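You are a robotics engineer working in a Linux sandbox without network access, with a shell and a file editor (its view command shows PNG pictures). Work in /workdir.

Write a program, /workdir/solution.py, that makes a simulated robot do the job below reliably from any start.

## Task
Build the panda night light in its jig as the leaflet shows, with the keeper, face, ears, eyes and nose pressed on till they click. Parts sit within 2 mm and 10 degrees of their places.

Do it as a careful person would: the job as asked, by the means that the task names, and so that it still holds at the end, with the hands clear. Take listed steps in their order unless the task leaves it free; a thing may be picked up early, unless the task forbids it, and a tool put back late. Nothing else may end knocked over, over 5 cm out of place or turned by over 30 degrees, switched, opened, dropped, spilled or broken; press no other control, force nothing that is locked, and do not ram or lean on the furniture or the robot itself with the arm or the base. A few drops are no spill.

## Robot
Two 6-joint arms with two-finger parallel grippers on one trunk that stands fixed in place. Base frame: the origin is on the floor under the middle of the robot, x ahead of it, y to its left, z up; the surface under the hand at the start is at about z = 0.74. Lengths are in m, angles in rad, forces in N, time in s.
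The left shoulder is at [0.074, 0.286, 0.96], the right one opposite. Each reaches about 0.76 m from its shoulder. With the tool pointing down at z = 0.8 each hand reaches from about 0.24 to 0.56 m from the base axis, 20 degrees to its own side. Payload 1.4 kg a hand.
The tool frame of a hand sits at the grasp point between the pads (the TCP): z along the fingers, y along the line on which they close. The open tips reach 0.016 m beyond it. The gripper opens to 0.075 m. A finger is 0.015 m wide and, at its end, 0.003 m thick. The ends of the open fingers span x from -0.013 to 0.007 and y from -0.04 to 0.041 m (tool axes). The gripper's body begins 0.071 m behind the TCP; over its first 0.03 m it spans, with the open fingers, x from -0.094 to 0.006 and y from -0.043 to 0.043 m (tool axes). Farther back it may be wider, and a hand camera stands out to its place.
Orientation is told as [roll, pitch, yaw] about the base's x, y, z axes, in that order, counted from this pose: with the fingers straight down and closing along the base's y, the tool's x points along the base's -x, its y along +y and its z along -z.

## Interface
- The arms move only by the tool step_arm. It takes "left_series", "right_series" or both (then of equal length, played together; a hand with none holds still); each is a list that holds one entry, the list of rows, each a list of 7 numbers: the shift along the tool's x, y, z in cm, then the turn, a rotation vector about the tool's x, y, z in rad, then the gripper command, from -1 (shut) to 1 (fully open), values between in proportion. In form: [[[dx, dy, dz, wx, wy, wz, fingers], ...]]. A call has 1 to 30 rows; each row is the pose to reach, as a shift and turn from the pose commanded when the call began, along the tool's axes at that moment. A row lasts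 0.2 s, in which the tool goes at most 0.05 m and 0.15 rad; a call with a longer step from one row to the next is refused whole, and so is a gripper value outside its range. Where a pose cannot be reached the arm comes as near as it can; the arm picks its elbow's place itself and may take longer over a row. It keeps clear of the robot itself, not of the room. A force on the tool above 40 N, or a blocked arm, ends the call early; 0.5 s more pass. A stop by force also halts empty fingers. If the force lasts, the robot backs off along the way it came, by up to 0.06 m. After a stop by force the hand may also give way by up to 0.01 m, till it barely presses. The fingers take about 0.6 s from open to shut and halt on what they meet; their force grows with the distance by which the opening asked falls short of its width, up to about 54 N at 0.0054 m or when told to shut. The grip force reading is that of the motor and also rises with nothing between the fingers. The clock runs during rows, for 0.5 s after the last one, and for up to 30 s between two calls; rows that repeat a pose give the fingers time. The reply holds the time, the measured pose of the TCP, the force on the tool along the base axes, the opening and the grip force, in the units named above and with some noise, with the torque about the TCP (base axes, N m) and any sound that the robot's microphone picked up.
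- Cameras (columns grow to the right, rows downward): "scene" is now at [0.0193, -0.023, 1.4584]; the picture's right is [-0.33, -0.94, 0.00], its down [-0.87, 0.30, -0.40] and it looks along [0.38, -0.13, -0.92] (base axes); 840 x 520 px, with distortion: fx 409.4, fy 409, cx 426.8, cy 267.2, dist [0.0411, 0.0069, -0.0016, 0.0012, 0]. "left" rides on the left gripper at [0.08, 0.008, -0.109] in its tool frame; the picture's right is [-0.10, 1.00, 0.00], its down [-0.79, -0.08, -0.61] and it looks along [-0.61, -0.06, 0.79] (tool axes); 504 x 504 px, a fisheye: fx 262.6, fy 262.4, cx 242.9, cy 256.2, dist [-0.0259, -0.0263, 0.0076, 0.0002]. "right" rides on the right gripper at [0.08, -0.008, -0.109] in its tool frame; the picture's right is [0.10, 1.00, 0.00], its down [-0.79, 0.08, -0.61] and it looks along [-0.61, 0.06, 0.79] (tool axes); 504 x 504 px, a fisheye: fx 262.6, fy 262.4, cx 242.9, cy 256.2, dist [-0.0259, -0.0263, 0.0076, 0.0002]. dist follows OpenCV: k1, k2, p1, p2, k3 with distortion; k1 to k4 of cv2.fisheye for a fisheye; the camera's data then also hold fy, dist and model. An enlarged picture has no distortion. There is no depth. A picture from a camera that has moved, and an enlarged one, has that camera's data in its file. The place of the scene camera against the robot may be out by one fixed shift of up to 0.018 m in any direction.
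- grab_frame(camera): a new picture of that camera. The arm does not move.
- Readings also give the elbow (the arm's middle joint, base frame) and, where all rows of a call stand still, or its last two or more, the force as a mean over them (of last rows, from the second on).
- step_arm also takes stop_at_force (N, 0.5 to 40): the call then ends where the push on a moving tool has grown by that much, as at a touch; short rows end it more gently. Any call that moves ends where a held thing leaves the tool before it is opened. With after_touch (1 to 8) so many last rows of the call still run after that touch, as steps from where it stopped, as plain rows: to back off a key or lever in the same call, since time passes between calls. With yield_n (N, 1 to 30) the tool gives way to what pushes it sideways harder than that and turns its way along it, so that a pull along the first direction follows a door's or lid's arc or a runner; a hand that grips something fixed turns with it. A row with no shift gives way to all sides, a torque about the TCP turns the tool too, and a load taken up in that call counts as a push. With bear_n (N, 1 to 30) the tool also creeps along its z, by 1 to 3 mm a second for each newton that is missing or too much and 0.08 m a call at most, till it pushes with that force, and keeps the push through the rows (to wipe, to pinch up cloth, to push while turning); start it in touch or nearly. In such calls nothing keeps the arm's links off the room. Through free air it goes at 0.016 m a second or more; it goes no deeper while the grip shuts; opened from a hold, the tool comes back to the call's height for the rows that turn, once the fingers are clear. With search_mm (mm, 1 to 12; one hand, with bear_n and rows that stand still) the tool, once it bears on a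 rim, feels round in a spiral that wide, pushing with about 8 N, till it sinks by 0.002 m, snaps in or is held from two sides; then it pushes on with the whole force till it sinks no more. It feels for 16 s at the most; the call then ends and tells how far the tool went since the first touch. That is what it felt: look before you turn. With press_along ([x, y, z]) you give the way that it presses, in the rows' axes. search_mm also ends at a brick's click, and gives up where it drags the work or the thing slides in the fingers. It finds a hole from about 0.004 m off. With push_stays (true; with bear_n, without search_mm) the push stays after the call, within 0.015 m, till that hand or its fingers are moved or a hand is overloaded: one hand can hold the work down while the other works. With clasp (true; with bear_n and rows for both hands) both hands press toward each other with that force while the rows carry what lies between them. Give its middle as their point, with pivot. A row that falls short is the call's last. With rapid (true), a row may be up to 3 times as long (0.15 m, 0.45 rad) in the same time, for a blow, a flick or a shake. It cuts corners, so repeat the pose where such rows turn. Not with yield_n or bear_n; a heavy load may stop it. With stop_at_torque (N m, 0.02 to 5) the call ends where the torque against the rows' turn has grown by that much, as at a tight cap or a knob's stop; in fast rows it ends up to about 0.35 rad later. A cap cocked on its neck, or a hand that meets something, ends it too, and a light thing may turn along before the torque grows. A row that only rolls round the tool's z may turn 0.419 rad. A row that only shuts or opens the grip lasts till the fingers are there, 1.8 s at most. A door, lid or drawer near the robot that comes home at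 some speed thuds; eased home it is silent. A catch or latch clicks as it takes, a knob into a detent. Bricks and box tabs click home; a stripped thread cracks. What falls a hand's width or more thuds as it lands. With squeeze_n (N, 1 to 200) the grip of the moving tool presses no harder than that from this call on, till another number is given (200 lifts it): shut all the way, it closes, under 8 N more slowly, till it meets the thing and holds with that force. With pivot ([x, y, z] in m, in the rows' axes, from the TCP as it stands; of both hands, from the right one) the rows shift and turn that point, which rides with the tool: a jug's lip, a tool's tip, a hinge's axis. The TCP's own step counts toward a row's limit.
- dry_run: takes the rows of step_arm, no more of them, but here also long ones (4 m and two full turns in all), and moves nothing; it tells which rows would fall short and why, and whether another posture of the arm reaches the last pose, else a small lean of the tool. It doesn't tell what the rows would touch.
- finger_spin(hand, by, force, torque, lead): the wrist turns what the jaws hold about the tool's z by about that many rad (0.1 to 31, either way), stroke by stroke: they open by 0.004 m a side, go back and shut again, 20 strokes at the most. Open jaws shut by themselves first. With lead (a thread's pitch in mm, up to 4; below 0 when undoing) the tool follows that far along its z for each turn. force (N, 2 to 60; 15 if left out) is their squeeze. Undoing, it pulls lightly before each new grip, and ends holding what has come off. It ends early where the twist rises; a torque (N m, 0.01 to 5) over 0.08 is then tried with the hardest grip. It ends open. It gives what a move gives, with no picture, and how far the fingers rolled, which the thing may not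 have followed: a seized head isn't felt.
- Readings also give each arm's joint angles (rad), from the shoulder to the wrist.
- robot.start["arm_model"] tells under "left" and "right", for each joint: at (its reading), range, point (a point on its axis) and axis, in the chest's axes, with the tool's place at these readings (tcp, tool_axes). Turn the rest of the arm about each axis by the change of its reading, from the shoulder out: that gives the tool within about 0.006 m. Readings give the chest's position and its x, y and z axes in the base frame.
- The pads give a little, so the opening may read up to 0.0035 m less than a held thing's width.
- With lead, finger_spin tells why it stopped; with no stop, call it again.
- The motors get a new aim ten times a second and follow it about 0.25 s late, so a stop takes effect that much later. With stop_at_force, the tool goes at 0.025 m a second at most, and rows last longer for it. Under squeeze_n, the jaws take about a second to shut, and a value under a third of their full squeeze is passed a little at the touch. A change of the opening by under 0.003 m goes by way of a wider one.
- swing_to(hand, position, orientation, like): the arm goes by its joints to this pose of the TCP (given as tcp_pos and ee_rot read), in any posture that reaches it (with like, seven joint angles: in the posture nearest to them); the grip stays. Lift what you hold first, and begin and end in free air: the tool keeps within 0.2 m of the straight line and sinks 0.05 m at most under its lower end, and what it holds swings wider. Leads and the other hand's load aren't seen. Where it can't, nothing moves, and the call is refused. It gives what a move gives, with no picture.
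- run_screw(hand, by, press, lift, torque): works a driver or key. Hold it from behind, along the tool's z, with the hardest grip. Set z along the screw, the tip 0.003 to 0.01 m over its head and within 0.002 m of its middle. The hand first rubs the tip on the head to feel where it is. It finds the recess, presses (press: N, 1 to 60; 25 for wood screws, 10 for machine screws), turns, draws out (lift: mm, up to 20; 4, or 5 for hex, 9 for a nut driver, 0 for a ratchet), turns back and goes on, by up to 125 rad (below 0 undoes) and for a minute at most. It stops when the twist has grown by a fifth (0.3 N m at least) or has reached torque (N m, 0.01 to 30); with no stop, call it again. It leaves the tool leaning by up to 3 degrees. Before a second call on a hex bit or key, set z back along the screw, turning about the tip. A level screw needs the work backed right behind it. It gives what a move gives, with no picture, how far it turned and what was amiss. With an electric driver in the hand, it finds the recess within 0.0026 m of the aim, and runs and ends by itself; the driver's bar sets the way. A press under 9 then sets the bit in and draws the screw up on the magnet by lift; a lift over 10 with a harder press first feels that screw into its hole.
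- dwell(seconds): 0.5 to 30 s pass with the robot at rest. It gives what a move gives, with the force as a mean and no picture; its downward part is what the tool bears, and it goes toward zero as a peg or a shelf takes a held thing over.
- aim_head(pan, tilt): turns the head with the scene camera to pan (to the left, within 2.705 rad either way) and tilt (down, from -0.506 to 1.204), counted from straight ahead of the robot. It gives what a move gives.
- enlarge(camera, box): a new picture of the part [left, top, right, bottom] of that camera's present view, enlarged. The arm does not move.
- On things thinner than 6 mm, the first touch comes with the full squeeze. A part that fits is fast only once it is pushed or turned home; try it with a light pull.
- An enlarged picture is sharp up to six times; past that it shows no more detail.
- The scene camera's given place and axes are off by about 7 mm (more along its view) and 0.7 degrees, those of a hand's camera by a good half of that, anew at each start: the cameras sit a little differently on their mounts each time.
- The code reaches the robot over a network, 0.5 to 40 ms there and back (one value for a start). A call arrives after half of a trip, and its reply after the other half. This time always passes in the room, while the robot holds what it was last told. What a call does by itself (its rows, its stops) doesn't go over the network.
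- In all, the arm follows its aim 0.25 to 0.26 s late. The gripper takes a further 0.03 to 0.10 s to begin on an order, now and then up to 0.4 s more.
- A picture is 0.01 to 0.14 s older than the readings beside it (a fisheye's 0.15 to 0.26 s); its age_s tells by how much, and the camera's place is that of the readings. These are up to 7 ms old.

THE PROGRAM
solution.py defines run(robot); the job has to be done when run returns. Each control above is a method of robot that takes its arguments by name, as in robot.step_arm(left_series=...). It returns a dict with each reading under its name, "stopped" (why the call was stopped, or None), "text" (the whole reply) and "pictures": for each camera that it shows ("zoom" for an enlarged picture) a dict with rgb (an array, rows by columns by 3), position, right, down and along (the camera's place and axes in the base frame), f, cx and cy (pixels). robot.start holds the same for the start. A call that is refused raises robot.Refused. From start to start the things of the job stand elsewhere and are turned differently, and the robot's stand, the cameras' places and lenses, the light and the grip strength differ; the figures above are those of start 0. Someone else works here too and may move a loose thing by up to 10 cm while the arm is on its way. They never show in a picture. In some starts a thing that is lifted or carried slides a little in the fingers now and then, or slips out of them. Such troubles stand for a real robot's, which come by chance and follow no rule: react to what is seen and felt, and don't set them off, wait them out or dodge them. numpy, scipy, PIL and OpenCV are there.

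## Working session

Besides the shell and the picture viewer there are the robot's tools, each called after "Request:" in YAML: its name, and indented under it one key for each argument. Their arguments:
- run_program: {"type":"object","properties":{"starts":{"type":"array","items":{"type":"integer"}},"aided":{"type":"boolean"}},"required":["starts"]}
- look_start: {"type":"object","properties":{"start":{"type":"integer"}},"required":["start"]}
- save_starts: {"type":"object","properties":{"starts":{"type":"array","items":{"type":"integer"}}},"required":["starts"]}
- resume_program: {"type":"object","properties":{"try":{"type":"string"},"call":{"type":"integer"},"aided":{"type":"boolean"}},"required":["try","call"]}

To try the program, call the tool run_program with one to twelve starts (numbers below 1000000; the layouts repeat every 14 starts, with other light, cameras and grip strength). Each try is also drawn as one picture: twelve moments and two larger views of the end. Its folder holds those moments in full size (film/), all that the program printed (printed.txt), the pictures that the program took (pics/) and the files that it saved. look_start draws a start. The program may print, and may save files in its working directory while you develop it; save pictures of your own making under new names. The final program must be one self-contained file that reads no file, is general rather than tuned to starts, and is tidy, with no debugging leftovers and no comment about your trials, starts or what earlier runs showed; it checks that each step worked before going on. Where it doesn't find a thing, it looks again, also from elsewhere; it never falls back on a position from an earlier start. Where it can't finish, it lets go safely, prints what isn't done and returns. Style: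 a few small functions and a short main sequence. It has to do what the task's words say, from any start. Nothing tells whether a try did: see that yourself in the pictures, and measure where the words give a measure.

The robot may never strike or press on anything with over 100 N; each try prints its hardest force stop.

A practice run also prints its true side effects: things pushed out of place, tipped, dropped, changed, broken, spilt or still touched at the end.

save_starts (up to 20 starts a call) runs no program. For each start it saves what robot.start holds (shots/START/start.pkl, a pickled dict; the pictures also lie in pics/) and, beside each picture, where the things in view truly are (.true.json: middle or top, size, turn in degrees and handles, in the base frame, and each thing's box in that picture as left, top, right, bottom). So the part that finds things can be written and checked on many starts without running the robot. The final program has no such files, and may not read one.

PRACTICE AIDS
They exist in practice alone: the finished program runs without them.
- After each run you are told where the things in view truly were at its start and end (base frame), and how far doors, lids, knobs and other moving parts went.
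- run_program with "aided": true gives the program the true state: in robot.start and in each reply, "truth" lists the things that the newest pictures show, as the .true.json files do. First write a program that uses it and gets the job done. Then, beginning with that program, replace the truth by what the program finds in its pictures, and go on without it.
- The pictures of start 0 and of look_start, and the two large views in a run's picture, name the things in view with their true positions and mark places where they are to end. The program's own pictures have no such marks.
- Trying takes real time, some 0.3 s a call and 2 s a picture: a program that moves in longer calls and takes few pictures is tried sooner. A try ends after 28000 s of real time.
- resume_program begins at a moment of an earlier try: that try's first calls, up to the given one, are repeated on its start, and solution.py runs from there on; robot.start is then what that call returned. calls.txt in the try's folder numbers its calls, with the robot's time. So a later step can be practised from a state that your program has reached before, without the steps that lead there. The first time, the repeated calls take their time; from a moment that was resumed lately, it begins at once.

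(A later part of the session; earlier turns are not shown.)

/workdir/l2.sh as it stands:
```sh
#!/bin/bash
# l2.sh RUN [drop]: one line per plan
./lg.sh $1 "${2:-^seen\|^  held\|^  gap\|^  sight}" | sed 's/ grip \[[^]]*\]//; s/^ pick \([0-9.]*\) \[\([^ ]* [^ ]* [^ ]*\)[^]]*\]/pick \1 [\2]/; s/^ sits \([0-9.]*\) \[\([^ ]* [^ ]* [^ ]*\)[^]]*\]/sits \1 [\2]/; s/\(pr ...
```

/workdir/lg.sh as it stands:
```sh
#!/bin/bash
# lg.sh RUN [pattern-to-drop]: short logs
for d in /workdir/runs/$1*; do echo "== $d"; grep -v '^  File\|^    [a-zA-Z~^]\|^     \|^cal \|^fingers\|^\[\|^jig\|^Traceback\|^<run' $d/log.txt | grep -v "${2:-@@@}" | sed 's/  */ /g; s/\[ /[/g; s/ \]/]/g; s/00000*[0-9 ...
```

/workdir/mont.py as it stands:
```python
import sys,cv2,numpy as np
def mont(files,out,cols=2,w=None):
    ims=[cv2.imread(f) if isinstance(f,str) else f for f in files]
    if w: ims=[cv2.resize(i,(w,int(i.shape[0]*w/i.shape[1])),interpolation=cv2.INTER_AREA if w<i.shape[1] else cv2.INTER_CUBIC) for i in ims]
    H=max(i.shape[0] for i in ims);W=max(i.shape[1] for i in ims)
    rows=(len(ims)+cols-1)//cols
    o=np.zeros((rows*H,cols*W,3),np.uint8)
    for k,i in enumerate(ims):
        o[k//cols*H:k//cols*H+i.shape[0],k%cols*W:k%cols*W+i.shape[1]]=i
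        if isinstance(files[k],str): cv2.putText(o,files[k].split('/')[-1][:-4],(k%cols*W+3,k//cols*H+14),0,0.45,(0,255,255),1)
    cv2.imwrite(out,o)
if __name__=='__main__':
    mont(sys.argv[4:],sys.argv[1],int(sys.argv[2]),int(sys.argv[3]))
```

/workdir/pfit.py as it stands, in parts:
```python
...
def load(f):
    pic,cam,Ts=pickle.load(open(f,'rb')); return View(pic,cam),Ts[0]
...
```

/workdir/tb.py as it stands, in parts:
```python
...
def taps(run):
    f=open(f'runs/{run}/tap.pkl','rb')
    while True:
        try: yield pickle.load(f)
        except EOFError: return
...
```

Request:
run_program:
  starts: [42,59,63,55]
  aided: true

```text
start 42: the program ran to its end; ended at 2011 s after 548 calls; force stops 0; side effects: none; picture: runs/032_start42/film.png
truly, at the start (base frame, m): green circuit board middle [0.265, 0.075, 0.766], turned -90.0 degrees; flat mains blade middle [0.345, 0.079, 0.766], turned -90.0 degrees; flat mains blade middle [0.345, 0.041, 0.766], turned -90.0 degrees; orange pin keeper middle [0.249, -0.008, 0.758], turned -142.0 degrees; white panda face middle [0.384, -0.246, 0.76], turned -127.0 degrees; black panda ear middle [0.384, 0.089, 0.761], turned -133.0 degrees; black panda ear middle [0.179, -0.32, 0.748], turned 116.0 degrees; panda eye middle [0.248, -0.108, 0.759], turned -79.0 degrees; panda eye middle [0.23, -0.054, 0.759], turned 138.0 degrees; pink panda nose middle [0.179, -0.052, 0.747], turned -41.0 degrees; night light back shell middle [0.341, -0.055, 0.783], turned -90.0 degrees; night light work board middle [0.3, -0.055, 0.759], turned -90.0 degrees; pink outlet face middle [0.29, -0.365, 0.758], turned -90.0 degrees; brass contact strip middle [0.35, -0.4, 0.761], turned -90.0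 degrees; brass contact strip middle [0.39, -0.4, 0.761], turned -90.0 degrees; pink outlet face middle [0.29, -0.43, 0.758], turned -90.0 degrees
truly, at the end (base frame, m): green circuit board middle [0.335, -0.054, 0.793], turned -89.0 degrees; flat mains blade middle [0.334, -0.061, 0.77], turned -90.0 degrees; orange pin keeper middle [0.335, -0.054, 0.781], turned -89.0 degrees; white panda face middle [0.335, -0.054, 0.795], turned -89.0 degrees; black panda ear middle [0.368, -0.02, 0.789], turned -30.0 degrees; black panda ear middle [0.179, -0.32, 0.748], turned 116.0 degrees; panda eye middle [0.34, -0.069, 0.804], turned -135.0 degrees; panda eye middle [0.339, -0.039, 0.804], turned 62.0 degrees; pink panda nose middle [0.179, -0.052, 0.747], turned -41.0 degrees; pink outlet face middle [0.227, -0.43, 0.758], turned -90.0 degrees; black shade ring middle [0.26, 0.345, 0.758], turned -90.0 degrees; pink outlet face middle [0.29, -0.365, 0.758], turned -90.0 degrees; pink outlet face middle [0.29, -0.43, 0.758], turned -90.0 degrees; round white bulb middle [0.257, 0.245, 0.791], turned -90.0 degrees; brass contact strip middle [0.35, -0.4, 0.761], turned -90.0 degrees; shaded lamp work board middle [0.325, 0.46, 0.757], turned -90.0 degrees
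not in: ['ear', 'nose']

start 59: the program ran to its end; ended at 2267 s after 741 calls; force stops 0; side effects: none; picture: runs/032_start59/film.png
truly, at the start (base frame, m): green circuit board middle [0.315, 0.125, 0.766], turned -90.0 degrees; flat mains blade middle [0.395, 0.129, 0.766], turned -90.0 degrees; flat mains blade middle [0.395, 0.091, 0.766], turned -90.0 degrees; orange pin keeper middle [0.227, 0.173, 0.748], turned 114.0 degrees; white panda face middle [0.25, -0.187, 0.759], turned -107.0 degrees; black panda ear middle [0.323, -0.004, 0.761], turned 155.0 degrees; black panda ear middle [0.353, -0.104, 0.761], turned -63.0 degrees; panda eye middle [0.436, -0.063, 0.759], turned 82.0 degrees; panda eye middle [0.478, 0.058, 0.747], turned 148.0 degrees; pink panda nose middle [0.42, 0.139, 0.759], turned 89.0 degrees; black shade ring middle [0.31, 0.395, 0.758], turned -90.0 degrees; round white bulb middle [0.307, 0.295, 0.791], turned -90.0 degrees; shaded lamp work board middle [0.375, 0.51, 0.757], turned -90.0 degrees; lamp plinth middle [0.425, 0.51, 0.769], turned -90.0 degrees; night light back shell middle [0.391, -0.005, 0.783], turned -90.0 degrees; pink outlet face middle [0.34, -0.315, 0.758], turned -90.0 degrees
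truly, at the end (base frame, m): green circuit board middle [0.385, -0.006, 0.793], turned -90.0 degrees; flat mains blade middle [0.385, -0.012, 0.77], turned -90.0 degrees; flat mains blade middle [0.385, 0.001, 0.77], turned -91.0 degrees; orange pin keeper middle [0.385, -0.005, 0.781], turned 89.0 degrees; white panda face middle [0.385, -0.005, 0.795], turned -91.0 degrees; black panda ear middle [0.418, -0.04, 0.789], turned -38.0 degrees; black panda ear middle [0.419, 0.029, 0.789], turned 146.0 degrees; panda eye middle [0.39, -0.021, 0.804], turned 154.0 degrees; panda eye middle [0.39, 0.009, 0.804], turned -125.0 degrees; pink panda nose middle [0.374, -0.005, 0.804], turned 96.0 degrees; round white bulb middle [0.307, 0.295, 0.791], turned -90.0 degrees; pink outlet face middle [0.277, -0.38, 0.758], turned -90.0 degrees; black shade ring middle [0.31, 0.395, 0.758], turned -90.0 degrees; pink outlet face middle [0.34, -0.38, 0.758], turned -90.0 degrees; pink outlet face middle [0.34, -0.315, 0.758], turned -90.0 degrees; upper block shell middle [0.293, -0.555, 0.759], turned -90.0 degrees
not in: []

start 63: the program ran to its end; ended at 1440 s after 469 calls; force stops 0; side effects: none; picture: runs/032_start63/film.png
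truly, at the start (base frame, m): green circuit board middle [0.365, 0.025, 0.766], turned -90.0 degrees; orange pin keeper middle [0.337, -0.048, 0.758], turned 179.0 degrees; white panda face middle [0.472, -0.282, 0.76], turned 36.0 degrees; black panda ear middle [0.35, -0.108, 0.761], turned -26.0 degrees; black panda ear middle [0.278, -0.236, 0.748], turned -43.0 degrees; panda eye middle [0.292, 0.008, 0.747], turned 135.0 degrees; panda eye middle [0.383, -0.379, 0.746], turned 123.0 degrees; pink panda nose middle [0.317, -0.31, 0.759], turned -60.0 degrees; round white bulb middle [0.357, 0.195, 0.791], turned -90.0 degrees; pink outlet face middle [0.39, -0.415, 0.758], turned -90.0 degrees; night light back shell middle [0.441, -0.105, 0.783], turned -90.0 degrees; night light work board middle [0.4, -0.105, 0.759], turned -90.0 degrees; pink outlet face middle [0.327, -0.48, 0.758], turned -90.0 degrees; pink outlet face middle [0.39, -0.48, 0.758], turned -90.0 degrees; brass contact strip middle [0.45, -0.45, 0.761], turned -90.0 degrees; brass contact strip middle [0.49, -0.45, 0.761], turned -90.0 degrees
truly, at the end (base frame, m): green circuit board middle [0.435, -0.104, 0.793], turned -90.0 degrees; orange pin keeper middle [0.435, -0.104, 0.781], turned -90.0 degrees; white panda face middle [0.435, -0.104, 0.795], turned -91.0 degrees; black panda ear middle [0.468, -0.07, 0.789], turned 48.0 degrees; black panda ear middle [0.468, -0.139, 0.789], turned -13.0 degrees; panda eye middle [0.44, -0.09, 0.804], turned -30.0 degrees; panda eye middle [0.383, -0.379, 0.746], turned 123.0 degrees; pink panda nose middle [0.424, -0.104, 0.804], turned -120.0 degrees; pink outlet face middle [0.327, -0.48, 0.758], turned -90.0 degrees; pink outlet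 face middle [0.39, -0.415, 0.758], turned -90.0 degrees; black shade ring middle [0.36, 0.295, 0.758], turned -90.0 degrees; pink outlet face middle [0.39, -0.48, 0.758], turned -90.0 degrees; round white bulb middle [0.357, 0.195, 0.791], turned -90.0 degrees; shaded lamp work board middle [0.425, 0.41, 0.757], turned -90.0 degrees; brass contact strip middle [0.45, -0.45, 0.761], turned -90.0 degrees; lamp plinth middle [0.475, 0.41, 0.769], turned -90.0 degrees
not in: ['eye']

start 55: the program ran to its end; ended at 2503 s after 833 calls; force stops 0; side effects: panda eye is still touched; picture: runs/032_start55/film.png
truly, at the start (base frame, m): green circuit board middle [0.465, 0.125, 0.766], turned -90.0 degrees; orange pin keeper middle [0.662, 0.131, 0.746], turned -66.0 degrees; white panda face middle [0.558, -0.093, 0.76], turned -165.0 degrees; black panda ear middle [0.557, -0.266, 0.748], turned 151.0 degrees; black panda ear middle [0.405, 0.019, 0.761], turned -131.0 degrees; panda eye middle [0.625, 0.029, 0.747], turned 78.0 degrees; panda eye middle [0.492, -0.273, 0.746], turned 180.0 degrees; pink panda nose middle [0.38, -0.024, 0.747], turned 50.0 degrees; round white bulb middle [0.457, 0.295, 0.791], turned -90.0 degrees; pink outlet face middle [0.49, -0.315, 0.758], turned -90.0 degrees; pink outlet face middle [0.427, -0.38, 0.758], turned -90.0 degrees; night light work board middle [0.5, -0.005, 0.759], turned -90.0 degrees; night light back shell middle [0.541, -0.005, 0.783], turned -90.0 degrees; pink outlet face middle [0.49, -0.38, 0.758], turned -90.0 degrees; black shade ring middle [0.46, 0.395, 0.758], turned -90.0 degrees; brass contact strip middle [0.55, -0.35, 0.761], turned -90.0 degrees
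truly, at the end (base frame, m): green circuit board middle [0.536, -0.004, 0.793], turned -93.0 degrees; orange pin keeper middle [0.536, -0.005, 0.781], turned 86.0 degrees; white panda face middle [0.536, -0.005, 0.795], turned -95.0 degrees; black panda ear middle [0.568, -0.041, 0.789], turned 167.0 degrees; black panda ear middle [0.572, 0.028, 0.789], turned 150.0 degrees; panda eye middle [0.504, 0.175, 0.764], turned -161.0 degrees; panda eye middle [0.542, 0.01, 0.804], turned -137.0 degrees; pink panda nose middle [0.38, -0.024, 0.747], turned 50.0 degrees; round white bulb middle [0.457, 0.295, 0.791], turned -90.0 degrees; enamel lamp shade middle [0.575, 0.315, 0.763], turned -90.0 degrees; night light back shell middle [0.542, -0.005, 0.783], turned -93.0 degrees; night light work board middle [0.501, -0.005, 0.759], turned -90.0 degrees; black shade ring middle [0.46, 0.395, 0.758], turned -90.0 degrees; shaded lamp work board middle [0.525, 0.51, 0.757], turned -90.0 degrees; night light leaflet middle [0.794, 0.01, 0.873], turned -92.0 degrees; lamp plinth middle [0.575, 0.51, 0.769], turned -90.0 degrees
lution.py", line 581, in note
    TRACE(self)
    ~~~~~^^^^^^
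  File "solution.py", line 1536, in TRACE
    if r['time'] > CAP: raise TimeUp()
                        ^^^^^^^^^^^^^^
<run_path>.TimeUp

not in: []
```

```bash
cd /workdir; ./l2.sh 032_start42 '^  held\|^  gap\|^  sight\|^  left\|press\|PECK' | tail -n +7
```

```text
PLAN ear 0.4 left seat [0.28 0.26] 0.022 0 t 541.3;pick 0.97 [-0.6 0.51 0.31] 0.031;sits 1.0 [-0.01 -1.15 0.45];thumb right [-0.08 -0.07 -0.99] [-0.42 -0.85 2.01 0.34 0.41 0.47];snap;DONE ear 1 635.6;seen black[-129, -276]123 black[-124, -235]171 black[-103, 0]211 black[-86, -54]237;inspect eye 0.87 [-87.95 -49.81 -14.62] tilt 0;inspect eye 0.88 [-105.7 0.65 -19.09] tilt 0;inspect eye 0.4 [-134.24 -225.18 -26.49] tilt 44;inspect eye 0.42 [-109.33 -223.24 -22.19] tilt 132;inspect eye 0.51 [-111.02 -231.44 -26.58] tilt 44;inspect eye 0.39 [-133.58 -268.54 -26.43] tilt 44;inspect eye 0.36 [-130.96 -273.79 -25.29] tilt 59;seen black[-140, -204]44 black[-130, -35]50 black[-130, -125]56 black[-141, 2]59 black[-134, -232]328 black[-1;inspect ear 0.8 [-159.34 -264.57 -20.4] tilt 179
PLAN ear 61.5 right out [22.85 22.5] 0.022 180 t 800.0;text 835.7 right hand out of reach, approached as far as the arm can: row 5 (row 5: the arm would meet the ro;TROUBLE the right arm was held up;seen black[-129, -276]123 black[-124, -235]171 black[-103, 0]213;inspect eye 0.88 [-107.51 3.36 -14.77] tilt 0;inspect eye 0.41 [-137.76 -225.04 -26.46] tilt 44;inspect eye 0.41 [-109.73 -223.11 -22.17] tilt 132;inspect eye 0.47 [-122.31 -231.59 -26.65] tilt 44;inspect eye 0.38 [-134.75 -268.82 -26.5] tilt 44;inspect ear 0.36 [-143.69 -272.45 -26.02] tilt 0;seen black[-129, -36]33 black[-140, -133]106 black[-140, -170]342 black[-83, -55]353 black[-146, -266]386 blac;inspect ear 0.79 [-159.28 -264.32 -20.36] tilt 179
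PLAN ear 59.1 right out [30.49 52.5] 0.022 97 t 957.0;text 991.5 right hand out of reach, approached as far as the arm can: row 20 (row 20: the arm would meet the ;TROUBLE the right arm was held up;seen black[-129, -276]115 black[-124, -235]171 black[-103, 0]219;inspect eye 0.89 [-107.54 3.22 -14.6] tilt 0;inspect eye 0.42 [-131.4 -225.08 -26.5] tilt 44;inspect eye 0.49 [-109.67 -222.62 -22.04] tilt 136;inspect eye 0.49 [-110.97 -231.64 -26.6] tilt 44;inspect eye 0.38 [-116.45 -269.4 -26.39] tilt 44;inspect eye 0.36 [-131.91 -271.86 -25.01] tilt 63;seen black[-129, -125]40 black[-130, -36]40 black[-141, 3]144 black[-84, -57]361 black[-147, -266]476;inspect ear 0.81 [-158.91 -264.64 -20.48] tilt 179
PLAN ear 64.8 right out [22.81 22.5] 0.022 180 t 1114.7;text 1150.4 right hand out of reach, approached as far as the arm can: row 5 (row 5: the arm would meet the r;TROUBLE the right arm was held up;seen black[-129, -276]125 black[-124, -235]171 black[-103, 0]217;inspect eye 0.95 [-107.01 -0.1 -13.94] tilt 0;inspect eye 0.44 [-136.5 -225.12 -26.61] tilt 44;inspect eye 0.43 [-109.38 -222.51 -22.22] tilt 132;inspect eye 0.47 [-110.67 -231.61 -26.61] tilt 44;inspect eye 0.36 [-134.83 -269.22 -26.68] tilt 44;inspect eye 0.35 [-131.13 -271.64 -24.97] tilt 63;seen black[-130, -35]33 black[-130, -125]33 black[-134, -233]324 black[-84, -57]344 black[-147, -266]417;inspect ear 0.8 [-159.25 -264.48 -20.38] tilt 180
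PLAN ear 63.2 right out [30.38 52.5] 0.022 97 t 1270.3;text 1304.8 right hand out of reach, approached as far as the arm can: row 20 (row 20: the arm would meet the;TROUBLE the right arm was held up;GAVE UP the ear is not in;seen black[-129, -276]115 black[-124, -235]171 black[-103, 0]214;inspect eye 0.95 [-106.73 -0.92 -13.86] tilt 0
PLAN eye 2.0 right seat [0.26 0.26] 0.016 0 t 1308.7;pick 1.02 [0.85 1.34 0.54] 0.032;snap;DONE eye 1 1399.8;seen black[-129, -276]116 black[-123, -235]178;inspect eye 0.4 [-136.02 -224.96 -26.29] tilt 44;inspect eye 0.38 [-117.84 -239.25 -26.49] tilt 44;inspect eye 0.36 [-134.04 -268.77 -26.47] tilt 44;inspect ear 0.31 [-143.29 -272.62 -26.33] tilt 0;seen black[-131, -35]40 black[-131, -125]47 black[-142, -181]68 black[-142, -103]79 black[-142, -147]130 black;inspect ear 0.38 [-123.89 -221.04 -23.99] tilt 60;inspect ear 0.34 [-123.12 -228.07 -18.15] tilt 128;inspect ear 0.84 [-152.22 -264.78 -21.] tilt 180;inspect eye 0.43 [-147.01 -61.17 -15.92] tilt 79;inspect eye 0.43 [-145.97 -65.7 -13.21] tilt 82;inspect eye 0.43 [-147.66 -66.19 -14.9] tilt 79;inspect eye 1.0 [-89.78 -52.67 -14.18] tilt 0
PLAN eye 5.0 right seat [15.06 15.] 0.016 0 t 1596.8;pick 1.0 [-0.12 -0.16 0.22] 0.0195;snap;pop;snap;DONE eye 1 1681.2;seen black[-129, -276]116 black[-124, -235]171;seen black[-129, -124]33 black[-129, -35]33 black[-142, -1]234 black[-145, -264]528;seen black[-115, -214]168 pink[-159, 2]207;inspect nose 0.84 [-156.45 0.66 -25.69] tilt 0
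PLAN nose 17.6 right seat [22.58 22.5] 0.012 0 t 1710.7;text 1750.3 right hand out of reach, approached as far as the arm can: row 21 (row 21: the arm would meet the;TROUBLE the right arm was held up;sits 0.0 [-1.74 2.81 -0.3];seen black[-129, -276]123 black[-124, -235]171;seen black[-130, -126]33 black[-131, -34]40 black[-141, 7]75 black[-149, -265]409;seen black[-127, -156]60 black[-128, -135]73 black[-133, 4]170 pink[-159, 2]205 black[-114, -214]223;inspect nose 0.86 [-156.29 0.91 -25.8] tilt 0
PLAN nose 20.3 right seat [22.58 22.5] 0.012 0 t 1792.8;text 1838.8 right hand out of reach, approached as far as the arm can: row 21 (row 21: the arm would meet the;TROUBLE the right arm was held up;sits 0.0 [-1.54 1.67 0.14];seen black[-129, -276]116 black[-124, -235]171;seen black[-130, -36]33 black[-130, -125]33 black[-141, -156]36 black[-141, -146]44 black[-141, -118]44 black[;seen black[-126, -84]30 black[-125, -97]37 black[-125, -69]43 orange[-177, -95]99 pink[-159, 2]200 black[-107,;inspect nose 0.84 [-158.14 3.29 -26.17] tilt 0
PLAN nose 28.5 right seat [22.61 22.5] 0.012 0 t 1881.1;text 1923.5 right hand out of reach, approached as far as the arm can: row 1 (row 1: the arm would meet the r;TROUBLE the right arm was held up;sits 0.0 [-1.09 -2.27 1.23];seen black[-129, -276]115 black[-124, -235]171;seen black[-130, -33]33 black[-130, -123]40 black[-141, -39]67 black[-140, -177]98 black[-141, -157]134 black[;seen black[-126, -133]40 orange[-177, -97]75 black[-114, -213]201 black[-131, 5]202 pink[-159, 2]204;inspect nose 0.85 [-156.96 1.32 -25.96] tilt 0
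PLAN nose 24.2 right seat [22.6 22.5] 0.012 0 t 1966.5;text 2005.5 right hand out of reach, approached as far as the arm can: row 21 (row 21: the arm would meet the;TROUBLE the right arm was held up;GAVE UP the nose is not in;
```

```bash
cd /workdir; ./l2.sh 032_start63 '^  held\|^  gap\|^  sight\|^  left\|press\|PECK' | tail -n +8
```

```text
PLAN ear 0.4 right seat [0.3 0.26] 0.022 0 t 673.0;pick 0.95 [-0.31 0.68 0.28] 0.031;sits 0.91 [-0.12 -0.49 0.22];thumb right [-0.07 0.08 -0.99] [-1.94 1.68 0.69 0.4 0.34 -0.05];snap;DONE ear 1 816.5;seen pink[-117, -207]158 black[-52, -274]343 black[-141, 111]345;inspect eye 0.88 [-54.9 -273.63 -26.65] tilt 44
PLAN eye 15.5 right seat [29.72 30.] 0.016 0 t 828.7;pick 0.9 [-2.47 -1.91 0.28] 0.023;TROUBLE the fingers do not get round the eye;sits 0.03 [3.16 -1.27 -1.57];seen pink[-117, -207]158 black[-52, -274]353 black[-141, 111]355;inspect eye 0.86 [-55.54 -273.44 -26.64] tilt 44
PLAN eye 19.5 right seat [29.79 30.] 0.016 0 t 894.7;pick 0.88 [-1.61 -1.9 0.3] 0.023;TROUBLE the fingers do not get round the eye;sits 0.02 [3.25 -1.14 -1.69];seen pink[-117, -207]158 black[-141, 111]354 black[-52, -274]358;inspect eye 1.02 [-144.73 114.25 -25.76] tilt 0
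PLAN eye 2.1 right seat [0.29 0.26] 0.016 0 t 960.5;pick 0.86 [-0.02 -1.78 0.41] 0.021;sits 1.04 [-0.54 1.1 0.42];thumb right [0. 0. -1.] [-0.12 1.33 0.35 0.12 0.19 0.08];snap;DONE eye 1 1087.2;seen pink[-117, -207]158 black[-52, -274]343;inspect eye 0.86 [-55.44 -273.35 -26.64] tilt 44
PLAN eye 15.4 right seat [29.78 30.] 0.016 0 t 1099.2;pick 0.9 [-1.42 -2.17 0.47] 0.023;TROUBLE the fingers do not get round the eye;sits 0.01 [-2.65 1.81 -1.8];seen pink[-117, -207]158 black[-52, -274]351;inspect eye 0.88 [-55.42 -273.26 -26.65] tilt 44
PLAN eye 19.5 right seat [29.79 30.] 0.016 0 t 1169.8;pick 0.9 [-2.38 -2.3 0.41] 0.023;TROUBLE the fingers do not get round the eye;sits 0.01 [-2.66 1.83 -1.79];seen pink[-117, -207]158 black[-52, -274]353;inspect eye 0.85 [-55.4 -273.44 -26.61] tilt 44
PLAN eye 23.3 right seat [29.77 30.] 0.016 0 t 1237.1;pick 0.89 [-1.87 -2.06 0.42] 0.023;TROUBLE the fingers do not get round the eye;sits 0.0 [-2.72 1.85 -1.83];seen pink[-117, -207]160 black[-53, -274]363;inspect eye 0.86 [-55.58 -273.38 -26.64] tilt 44
PLAN eye 25.1 right out [22.97 21.31] 0.0175 0 t 1304.7;pick 0.95 [-3.3 1.19 0.99] 0.021;TROUBLE the fingers do not get round the eye;GAVE UP the eye is not in;seen pink[-117, -207]160 black[-52, -274]342;inspect nose 0.93 [-121.63 -203.25 -14.2] tilt 0
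PLAN nose 1.7 right seat [0.31 0.26] 0.012 0 t 1360.2;pick 0.87 [-1.56 -1.12 -0.1] 0.028;snap;DONE nose 1 1434.2;
```

```bash
cd /workdir; ./l2.sh 032_start55 '^seen\|^  held\|^  gap\|^  sight\|press\|PECK' | cut -c1-420; grep -h "left \[" runs/032_start63/log.txt | tail -12; grep -h "out of reach" runs/032_start42/log.txt | head -2;  python3 - <<'E'
import pickle
f=open('/workdir/runs/032_start42/tap.pkl','rb')
while True:
    try: n,a,r,t,c=pickle.load(f)
    except EOFError: break
    if 'out of reach' in r['text']:
        print([l for l in r['text'].split('\n') if 'out of reach' in l][0][:420], r['right_tcp_pos'], r['right_ee_rot'], r['right_finger_gap'])
E
```

```text
== /workdir/runs/032_start55;inspect blade 0.76 [9.21 134.18 -0.81] tilt 0
PLAN blade 7.3 left seat [14.98 15.] 0.01 0 t 134.6;pick 0.84 [1.05 1.6 0.78] 0.026;left [0.13 -0.34 0.85];sits 0.8 [-0.39 0.07 -0.08];DONE blade 0 230.5;inspect blade 0.78 [11.27 95.29 -1.04] tilt 0
PLAN blade 8.0 left seat [22.5 22.5] 0.01 0 t 254.9;pick 0.8 [-1.82 -0.47 0.15] 0.026;left [0.71 0.07 0.27];text 282.9 stopped in row 6 (left hand): the held thing left the tool;the commanded pose is now the measured;TROUBLE the left arm was held up;sits 0.02 [-1.61 3.14 1.18];inspect blade 0.79 [9.08 96.24 -0.61] tilt 0
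PLAN blade 9.6 left seat [30. 30.] 0.0058 0 t 316.2;pick 0.75 [-1.67 1.89 0.57] 0.0127;left [0.06 0.61 0.03];sits 0.78 [0.43 -0.4 -0.03];DONE blade 0 393.5;inspect keeper 0.95 [129.93 134.19 -31.07] tilt 0
PLAN keeper 24.7 left out [45.2 19.92] 0.022 30 t 417.0;pick 0.82 [-1.84 3.96 -0.79] 0.028;left [0.27 -0.01 1.57];inspect keeper 0.97 [-82.63 2.42 -19.67] tilt 0
PLAN keeper 5.2 right seat [15.15 15.] 0.017 0 t 406.9;pick 1.03 [-0.89 -1.63 1.22] 0.024;left [-0.13 0.53 -0.06];snap;DONE keeper 1 589.5;inspect circuit board 1.05 [-70.3 128.98 -11.52] tilt 1
PLAN circuit board 3.8 left seat [30.37 30.] 0.0131 0 t 604.4;pick 1.01 [-0.88 3.58 -0.54] 0.0251;left [0.07 0.14 0.32];sits 1.0 [-0.5 -0.81 0.74];DONE circuit board 0 666.9;inspect face 0.96 [22.76 -87.85 -19.78] tilt 0
PLAN face 14.8 right seat [37.72 37.5] 0.06 0 t 691.8;pick 0.88 [-0.45 -2.48 -1.12] 0.0635;left [1.08 0.27 0.66];snap;DONE face 1 772.5;inspect eye 0.4 [-41.48 -268.29 -26.43] tilt 44;inspect eye 1.05 [-43.31 -267.87 -26.55] tilt 44;inspect ear 0.92 [-130.39 23.86 -13.96] tilt 0
PLAN ear 20.9 right seat [37.45 37.5] 0.022 0 t 810.8;pick 0.92 [0.18 0.33 0.22] 0.038;left [-1.11 -0.5 -0.34];sits 0.86 [-0.82 0.11 0.7];thumb left [0.35 -0.46 -0.81] [-1.6 -1.8 -0.42 -0.42 0.03 0.66];left [-3.39 1.83 -5.93];snap;DONE ear 1 1062.5;inspect eye 0.4 [-43.92 -265.58 -22.17] tilt 129;inspect eye 1.06 [-42.95 -267.79 -26.48] tilt 44;inspect eye 1.02 [90.84 32.72 -25.85] tilt 0;inspect ear 0.83 [21.48 -260
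PLAN ear 50.5 right mat [7.67 7.5] 0.022 180 t 1170.9;pick 0.94 [0.34 -1.92 0.13] 0.028;left [-0.49 0.27 1.02];inspect ear 0.0 [-112.57 28.35 -14.17] tilt 0;inspect ear 0.8 [-57.85 91.1 -9.06] tilt 180
PLAN ear 43.4 left mat [44.8 37.5] 0.022 97 t 1278.2;pick 0.84 [-1.02 -0.8 -1.45] 0.027;left [0.89 0.05 0.29];inspect ear 0.92 [-103.83 39.01 -9.52] tilt 90
PLAN ear 28.9 left mat [22.4 34.5] 0.022 33 t 1358.7;pick 0.94 [0.37 1.18 -0.59] 0.028;left [1.48 -0.7 0.93];inspect ear 0.95 [-102.47 40.43 -13.83] tilt 33
PLAN ear 19.5 left seat [4.45 37.5] 0.022 0 t 1438.6;pick 0.84 [-0.92 -1.04 -0.44] 0.038;left [0.52 0.14 0.89];sits 0.96 [-0.2 0.19 -0.41];thumb right [0.3 0.41 -0.86] [-3.55 -1.38 1.08 0.16 -0.05 -3.24];left [-2.15 0.03 -4.88];snap;DONE ear 1 1576.5;inspect eye 0.71 [-43.89 -266.7 -26.5] tilt 44
PLAN eye 8.4 right seat [10.54 45.] 0.016 0 t 1631.9;pick 1.04 [-1.3 -0.96 -0.14] 0.021;left [-0.92 -1.28 -3.48];TROUBLE the fingers do not get round the eye;sits 0.01 [0.42 -3.01 -1.61];inspect eye 0.7 [-43.97 -266.37 -26.45] tilt 44
PLAN eye 11.4 right seat [1.04 45.] 0.016 0 t 1695.7;pick 1.03 [-0.24 -1.48 -0.46] 0.021;left [-0.09 0.83 0.61];sits 1.05 [0.12 0.91 0.44];thumb left [0.24 -0.24 -0.94] [1.24 -0.2 1.48 0.33 0.39 -1.82];left [-0.7 0.07 -5.16];snap;DONE eye 1 1805.4;inspect eye 1.02 [91.36 32.9 -25.86] tilt 0
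PLAN eye 29.1 left seat [45.17 45.] 0.016 0 t 1845.6;pick 1.01 [0.44 2.4 -0.3] 0.032;left [0.88 0.06 0.21];TROUBLE the eye does not go in;sits 0.01 [-1.15 -3.51 -1.96];inspect eye 1.01 [-101.22 40.66 -14.65] tilt 44
PLAN eye 8.5 left seat [10.57 45.] 0.016 0 t 2183.8;pick 1.07 [0.02 3.4 -0.16] 0.021;left [0.62 0.62 -1.75];TROUBLE the eye does not go in;
  left [-1.15 -0.91 -4.62]
  left [-0.59  0.72 -0.39]
  left [-0.3   0.82 -4.84]
  left [0.1  0.08 4.26]
  left [-0.32  0.01  3.64]
  left [ 0.61 -1.12 -0.85]
  left [ 0.04  0.28 -4.68]
  left [-1.03  0.3   3.61]
  left [0.36 0.27 3.8 ]
  left [-0.28  0.27  3.66]
  left [-1.42 -1.89 11.85]
  left [ 0.13  0.18 -0.27]
   text 835.7 right hand out of reach, approached as far as the arm can: row 5 (row 5: the arm would meet the robot's body; short by 0.006 m and 0.017 rad)
   text 991.5 right hand out of reach, approached as far as the arm can: row 20 (row 20: the arm would meet the robot's body; short by 0.01 m and 0.0 rad)
right hand out of reach, approached as far as the arm can: row 5 (row 5: the arm would meet the robot's body; short by 0.006 m and 0.017 rad) [0.1791, -0.3176, 0.8068] [-0.025, 0.429, 0.003] 0.0256
right hand out of reach, approached as far as the arm can: row 20 (row 20: the arm would meet the robot's body; short by 0.01 m and 0.0 rad) [0.1901, -0.3175, 0.8809] [-0.04, 0.543, 0.539] 0.0251
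right hand out of reach, approached as far as the arm can: row 5 (row 5: the arm would meet the robot's body; short by 0.006 m and 0.017 rad) [0.1793, -0.3177, 0.8066] [-0.026, 0.426, -0.012] 0.0258
right hand out of reach, approached as far as the arm can: row 20 (row 20: the arm would meet the robot's body; short by 0.011 m and 0.0 rad) [0.1904, -0.3172, 0.8815] [-0.04, 0.543, 0.544] 0.026
right hand out of reach, approached as far as the arm can: row 21 (row 21: the arm would meet the robot's body; short by 0.008 m and 0.0 rad) [0.1851, -0.0504, 0.8872] [-0.032, 0.377, 0.695] 0.0279
right hand out of reach, approached as far as the arm can: row 21 (row 21: the arm would meet the robot's body; short by 0.007 m and 0.0 rad) [0.1871, -0.0519, 0.8854] [-0.026, 0.374, 0.483] 0.0246
right hand out of reach, approached as far as the arm can: row 1 (row 1: the arm would meet the robot's body; short by 0.01 m and 0.017 rad) [0.1813, -0.0487, 0.8072] [-0.014, 0.37, -0.087] 0.028
right hand out of reach, approached as far as the arm can: row 21 (row 21: the arm would meet the robot's body; short by 0.008 m and 0.0 rad) [0.1854, -0.0497, 0.8876] [-0.03, 0.371, 0.712] 0.028
```

```bash
cd /workdir; awk '/PLAN eye 29.1/,0' runs/032_start55/log.txt | grep -v "^  File\|^    [a-zA-Z~^]\|held\|press" | sed 's/  */ /g; s/\[ /[/g; s/ \]/]/g' | cut -c1-150 | head -60; ls runs/032_start55/*.jpg | tail -42 | tr '\n' ' '
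```

```text
PLAN eye 29.1 left seat lean [45.17 45.] grip [4.77 0. 16.77] 0.016 endtilt 0 t 1845.6
 pick 1.01 [0.44 2.4 -0.3 -0.02 0.3 -0.64] 0.032
 left [0.88 0.06 0.21]
 gap 0.0148 0.016 41.2
 sight [0.58 0.59] seat [-0.09 1.97 -0.57 -0.05 -0.11 -1.36] part [-0.09 -2.78 16.41 0.31 0.47 1.33]
 sight [0.6 0.6] seat [-0.63 0.74 0.13 -0.13 -0.1 -1.08] part [2.09 -1.36 5.82 -0.32 -0.74 -0.4]
 sight [0.59 0.59] seat [-1.84 -1.38 -0.54 -0.09 -0.15 -1.43] part [1.53 0.8 13.66 0. 0.09 1.53]
 PECK 0 depth 4.2 3.6 shift [0.32 -0.03 -0.07]
 sight [0.59 0.58] seat [-1.12 -1.14 0.09 -0.16 0.02 -1.19] part [1.64 -0.63 2.08 -0.03 -1.58 0.31]
 PECK 1 depth 3.7 2.9 shift [1.61 0.26 -0.71]
 sight [0.6 0.59] seat [-0.76 -0.49 -0. -0.13 -0.01 -0.94] part [1.89 -0.46 2. -0.02 -1.37 -0.02]
 PECK 2 depth 3.4 2.6 shift [2.37 0.36 -0.73]
 sight [0.59 0.59] seat [-0.88 -1.41 0.23 -0.17 -0.04 0.7] part [1.98 -0.48 2.02 0.04 -1.24 -1.87]
 PECK 3 depth 3.7 3.2 shift [3.08 0.47 -0.73]
 sight [0.59 0.59] seat [-0. -0.66 -0.2 -0.15 0.11 1.1] part [2.11 -0.64 1.97 -0.12 -1.69 -2.08]
 sight [0.6 0.6] seat [-1.7 -0.85 -0.51 -0.09 -0.15 0.23] part [2.69 -0.99 11.47 -0.32 0.04 -1.77]
 PECK 4 depth 0.7 0.0 shift [3.08 0.47 -0.73]
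 sight [0.62 0.62] seat [-0.3 -0.49 -0.33 -0.14 0.34 0.4] part [10.23 -1.36 5.72 -0.83 -3.26 0.74]
 PECK 5 depth 4.4 4.0 shift [-1.92 1.22 -0.08]
 sight [0.47 0.48] seat [-1.69 -1.12 -1.19 0.23 -2.33 0.37] part [2.59 -0.22 3.25 -1.09 0.16 0.45]
 PECK 6 depth 0.6 3.5 shift [-1.58 1.29 -0.67]
 sight [0.49 0.48] seat [-1.49 -1.7 -1.39 0.33 -2.39 0.36] part [1.96 -0.08 3.31 -1.34 0.02 0.46]
 PECK 7 depth 3.7 3.5 shift [-1.98 1.35 -0.66]
 sight [0.59 0.59] seat [-1.12 -1.65 -0.26 -0.19 0.26 -1.68] part [2.6 -0.17 1.98 -0.46 -2.3 2.36]
 sight [0.6 0.6] seat [-2.08 -1.22 -0.42 -0.1 -0.14 -2.1] part [-2.07 1.68 12.35 -0.33 0.11 2.44]
 PECK 8 depth 0.8 3.6 shift [-1.98 1.35 -0.66]
 sight [0.58 0.59] seat [-1.72 -1.05 -0.32 -0.2 0.2 -1.99] part [2.06 -0.53 2.05 -0.5 -2.22 0.29]
 PECK 9 depth 0.7 3.7 shift [-1.35 1.5 -0.68]
 sight [0.48 0.48] seat [-1.38 0.12 -1.1 0.13 -2.3 -0.45] part [2.32 -0.34 3.06 -1.12 0.09 -1.15]
 PECK 10 depth 3.9 3.8 shift [-1.41 1.61 -0.66]
 sight [0.58 0.59] seat [-1.16 -0.74 -0.34 -0.15 0.21 -2.6] part [2.59 -0.25 1.96 -0.64 -2.05 0.74]
 PECK 11 depth 0.8 3.6 shift [-1.41 1.61 -0.66]
 sight [0.47 0.47] seat [-1.23 -0.85 -1.17 0.37 -2.43 -1.16] part [1.92 -0.71 3.18 -1.39 -0.16 -0.42]
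 sight [0.53 0.56] seat [-2.46 -2.1 -0.76 0.4 0.39 -3.33] part [-2.99 3.11 12.39 -0.72 -0.45 1.25]
 PECK 12 depth 3.7 3.1 shift [-2.33 2.05 -0.65]
 sight [0.55 0.58] seat [-1.15 -1.56 -0.01 -0.07 0.23 -3.36] part [2.5 -0.5 1.93 0.01 -1.65 0.33]
 PECK 13 depth 3.8 3.5 shift [-2.33 2.05 -0.65]
 sight [0.45 0.46] seat [-0.95 -1.64 -0.24 0.03 -0.18 -1.39] part [1.67 -0.99 2.09 -0.45 -1.82 -1.39]
TROUBLE the eye does not go in
 sits 0.01 [-1.15 -3.51 -1.96 0.94 -0.19 0.02]
seen pink[-154, -19]156 black[-99, 41]179
inspect eye 1.01 [-101.22 40.66 -14.65] tilt 44
PLAN eye 8.5 left seat lean [10.57 45.] grip [-7.82 0. 14.82] 0.016 endtilt 0 t 2183.8
 pick 1.07 [0.02 3.4 -0.16 0.06 0.7 -2.33] 0.021
 left [0.62 0.62 -1.75]
 gap 0.0147 0.016 41.6
 sight [0.68 0.77] seat [-0.17 1.75 -0.09 0.9 -1.53 -4.88] part [-0.94 -1.23 12.79 -0.97 0.85 4.88]
 sight [0.82 0.81] seat [-0.54 0.77 1.5 0.22 -0.5 -5.2] part [0.87 0.64 5.33 0.38 -2.41 0.66]
 sight [0.68 0.82] seat [0.05 0.91 0.08 1.06 -0.92 -4.96] part [-1.65 -0.56 11.45 -1.06 1.04 5.14]
 PECK 0 depth 1.2 0.4 shift [0.1 0.08 -0.62]
 sight [0.67 0.65] seat [0.29 0.01 -0.41 2.21 -2.66 -2.9] part [0.3 -0.72 4.85 -1.69 0.35 -1.84]
 PECK 1 depth 1.1 -0.2 shift [-0.21 0.74 -1.06]
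 sight [0.7 0.72] seat [-0.59 -1.31 0.69 2.13 -0.87 -4.71] part [0.79 0.84 3.91 -1.99 -1.43 -0.]
 PECK 2 depth 0.2 -0.8 shift [-0.62 0.41 -1.94]
 sight [0.72 0.73] seat [-0.59 -1.33 0.8 1.82 -1.13 -4.55] part [0.66 0.34 3.78 -1.95 -0.79 -0.13]
 PECK 3 depth 0.2 -0.9 shift [-0.92 0.38 -2.07]
 sight [0.73 0.74] seat [-0.53 -0.69 1.01 1.66 -1.29 -4.91] part [0.4 0.19 3.74 -1.81 -1.22 0.26]
 sight [0.73 0.8] seat [-0.11 1.56 -0.43 0.95 -0.23 -4.96] part [-3.36 0.91 10.92 -0.56 -0.53 0.21]
 PECK 4 depth -0.5 -1.6 shift [-1.17 0.36 -2.1]
 sight [0.67 0.73] seat [-0.52 -1.17 0.4 2.32 -0.86 -4.89] part [0.56 0.79 4.1 -2.14 -0.86 0.1]
runs/032_start55/v096_sight.jpg runs/032_start55/v097_sight.jpg runs/032_start55/v098_sight.jpg runs/032_start55/v099_sight.jpg runs/032_start55/v100_sight.jpg runs/032_start55/v101_sight.jpg runs/032_start55/v102_sight.jpg runs/032_start55/v103_sight.jpg runs/032_start55/v104_sight.jpg runs/032_start55/v105_sight.jpg runs/032_start55/v106_sight.jpg runs/032_start55/v107_sight.jpg runs/032_start55/v108_sight.jpg runs/032_start55/v109_sight.jpg runs/032_start55/v110_sight.jpg runs/032_start55/v111_sight.jpg runs/032_start55/v112_sight.jpg runs/032_start55/v113_sight.jpg runs/032_start55/v114_sight.jpg runs/032_start55/v115_sits.jpg runs/032_start55/v116_inspect.jpg runs/032_start55/v117_pick.jpg runs/032_start55/v118_sight.jpg runs/032_start55/v119_sight.jpg runs/032_start55/v120_sight.jpg runs/032_start55/v121_sight.jpg runs/032_start55/v122_sight.jpg runs/032_start55/v123_sight.jpg runs/032_start55/v124_sight.jpg runs/032_start55/v125_sight.jpg runs/032_start55/v126_sight.jpg runs/032_start55/v127_sight.jpg runs/032_start55/v128_sight.jpg runs/032_start55/v129_sight.jpg runs/032_start55/v130_sight.jpg runs/032_start55/v131_sight.jpg runs/032_start55/v132_sight.jpg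 runs/032_start55/v133_sight.jpg runs/032_start55/v134_sight.jpg runs/032_start55/v135_sight.jpg runs/032_start55/v136_sight.jpg runs/032_start55/v137_sight.jpg 
```

```bash
cd /workdir; python3 mont.py m.png 3 520 runs/032_start55/v099_sight.jpg runs/032_start55/v101_sight.jpg runs/032_start55/v106_sight.jpg runs/032_start55/v119_sight.jpg runs/032_start55/v122_sight.jpg runs/032_start55/v127_sight.jpg; cat tb.py | head -12
```

```text
import pickle,sys,collections
def taps(run):
    f=open(f'runs/{run}/tap.pkl','rb')
    while True:
        try: yield pickle.load(f)
        except EOFError: return
if __name__=='__main__':
  for run in sys.argv[1:]:
    t=0;c=None;acc=collections.Counter();n=collections.Counter(); cpu=0
    for name,a,r,truth,pt in taps(run):
        d=0 if c is None else pt-c; c=pt; cpu+=d; n[name]+=1
        if name=='step_arm': acc['rows']+=len([v for k,v in a.items() if 'series' in k][0][0])
```

View /workdir/m.png

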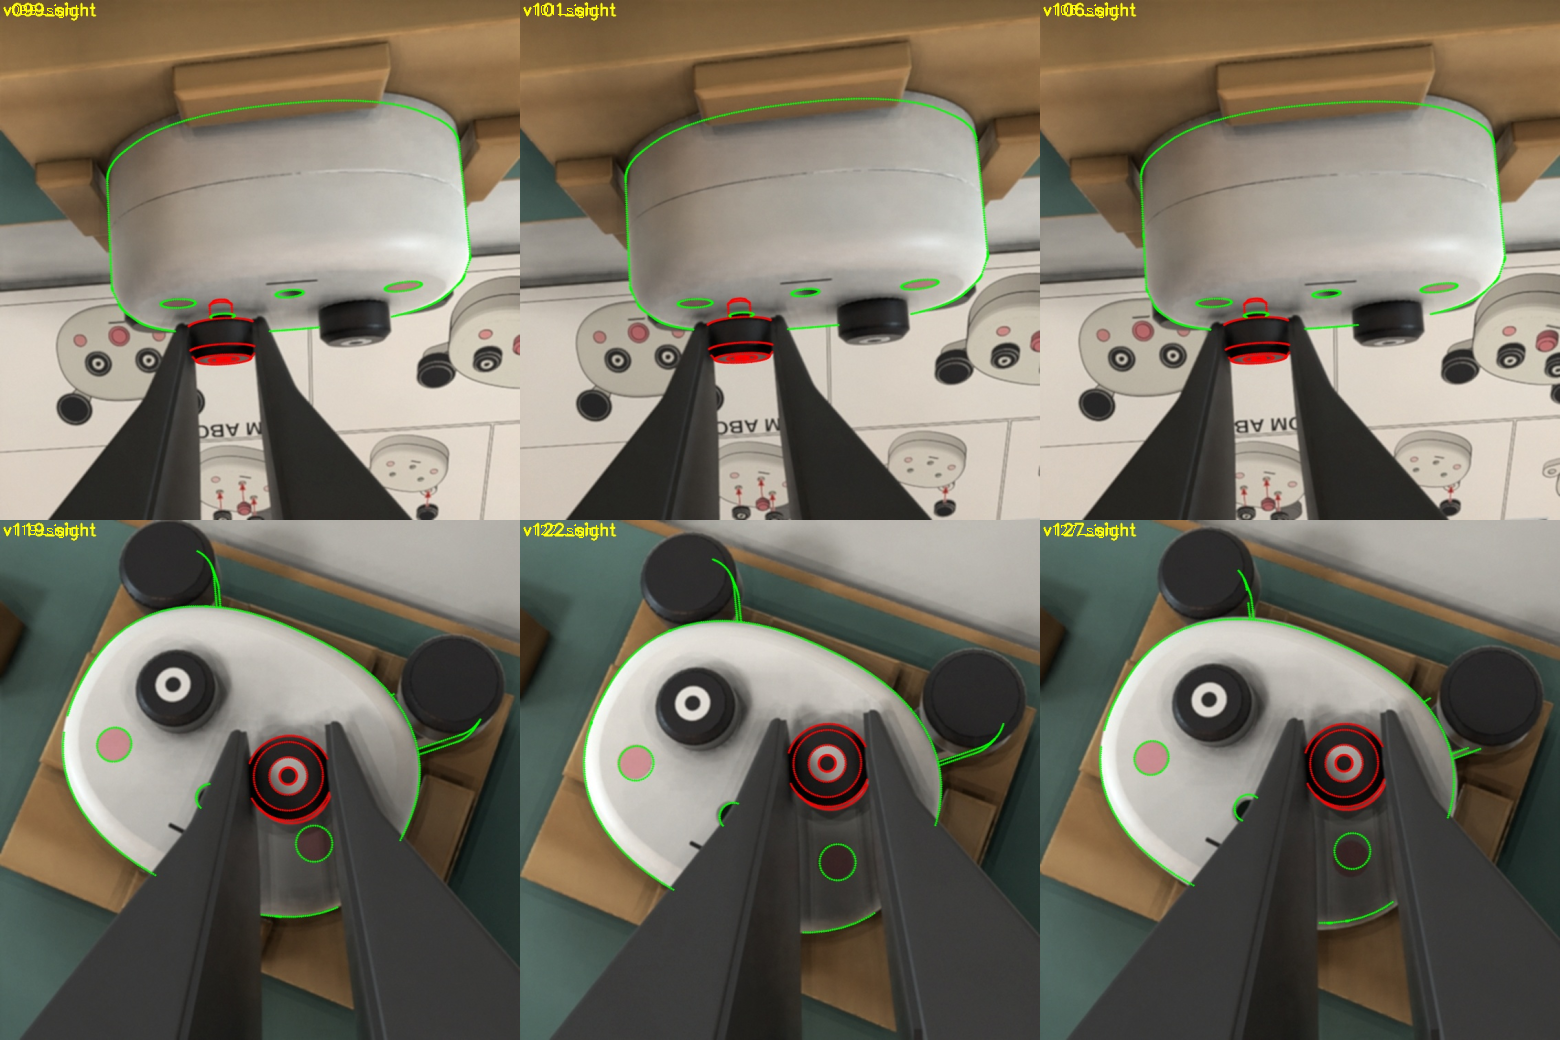

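```bash
cd /workdir; python3 - <<'E'
from tb import taps
last=None
for n,a,r,t,c in taps('032_start55'):
    if r['time']>2190 and t and n=='enlarge':
        d={}
        for x in t:
            if any(k in x['name'] for k in('eye','panda face','shell')): d.setdefault(x['name'][-5:],[]).append((x.get('middle'),x.get('turn')))
        print(round(r['time']),d,r['left_contact_force'])
        last=t
print(last[0])
E
```

```text
Traceback (most recent call last):
  File "<stdin>", line 4, in <module>
KeyError: 'time'
```

```bash
cd /workdir; python3 - <<'E'
from tb import taps
last=None;tm=0;F=None
for n,a,r,t,c in taps('032_start55'):
    tm=r.get('time',tm); F=r.get('left_contact_force',F)
    if 2190<tm<2380 and t and n=='enlarge':
        d={}
        for x in t:
            if any(k in x['name'] for k in('eye','panda face')): d.setdefault(x['name'][-4:],[]).append((x.get('middle'),x.get('turn')))
        print(round(tm),d,F)
        last=t
print(last[0])
E
```

```text
2206 {'face': [(None, None)], ' eye': [(None, None), (None, None)]} [-1.0, 0.5, 1.6]
2231 {'face': [(None, None)], ' eye': [(None, None), (None, None)]} [-0.3, -1.3, 2.2]
2239 {'face': [(None, None)], ' eye': [(None, None), (None, None)]} [-0.3, -0.1, 0.6]
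2252 {'face': [(None, None)], ' eye': [(None, None), (None, None)]} [-0.3, 0.0, 0.7]
2263 {'face': [(None, None)], ' eye': [(None, None), (None, None)]} [-3.2, 4.6, 0.4]
2275 {'face': [(None, None)], ' eye': [(None, None), (None, None)]} [-0.7, 0.4, 1.7]
2288 {'face': [(None, None)], ' eye': [(None, None), (None, None)]} [-0.3, 1.1, 1.6]
2300 {'face': [(None, None)], ' eye': [(None, None), (None, None)]} [-1.5, 0.8, 1.2]
2307 {'face': [(None, None)], ' eye': [(None, None), (None, None)]} [-1.3, -0.9, 3.3]
2318 {'face': [(None, None)], ' eye': [(None, None), (None, None)]} [0.2, 0.0, 1.2]
2331 {'face': [(None, None)], ' eye': [(None, None), (None, None)]} [-1.7, 0.9, 1.6]
2344 {'face': [(None, None)], ' eye': [(None, None), (None, None)]} [0.6, -0.5, 0.7]
2357 {'face': [(None, None)], ' eye': [(None, None), (None, None)]} [-2.1, 1.3, 2.3]
2377 {'face': [(None, None)], ' eye': [(None, None), (None, None)]} [0.0, -0.7, 2.1]
{'name': 'green circuit board', 'centre': [0.536, -0.005, 0.793], 'size': [0.06, 0.043, 0.012], 'yaw': -94.0, 'tilt': 0, 'foot_top_z': [0.788, 0.799]}
```

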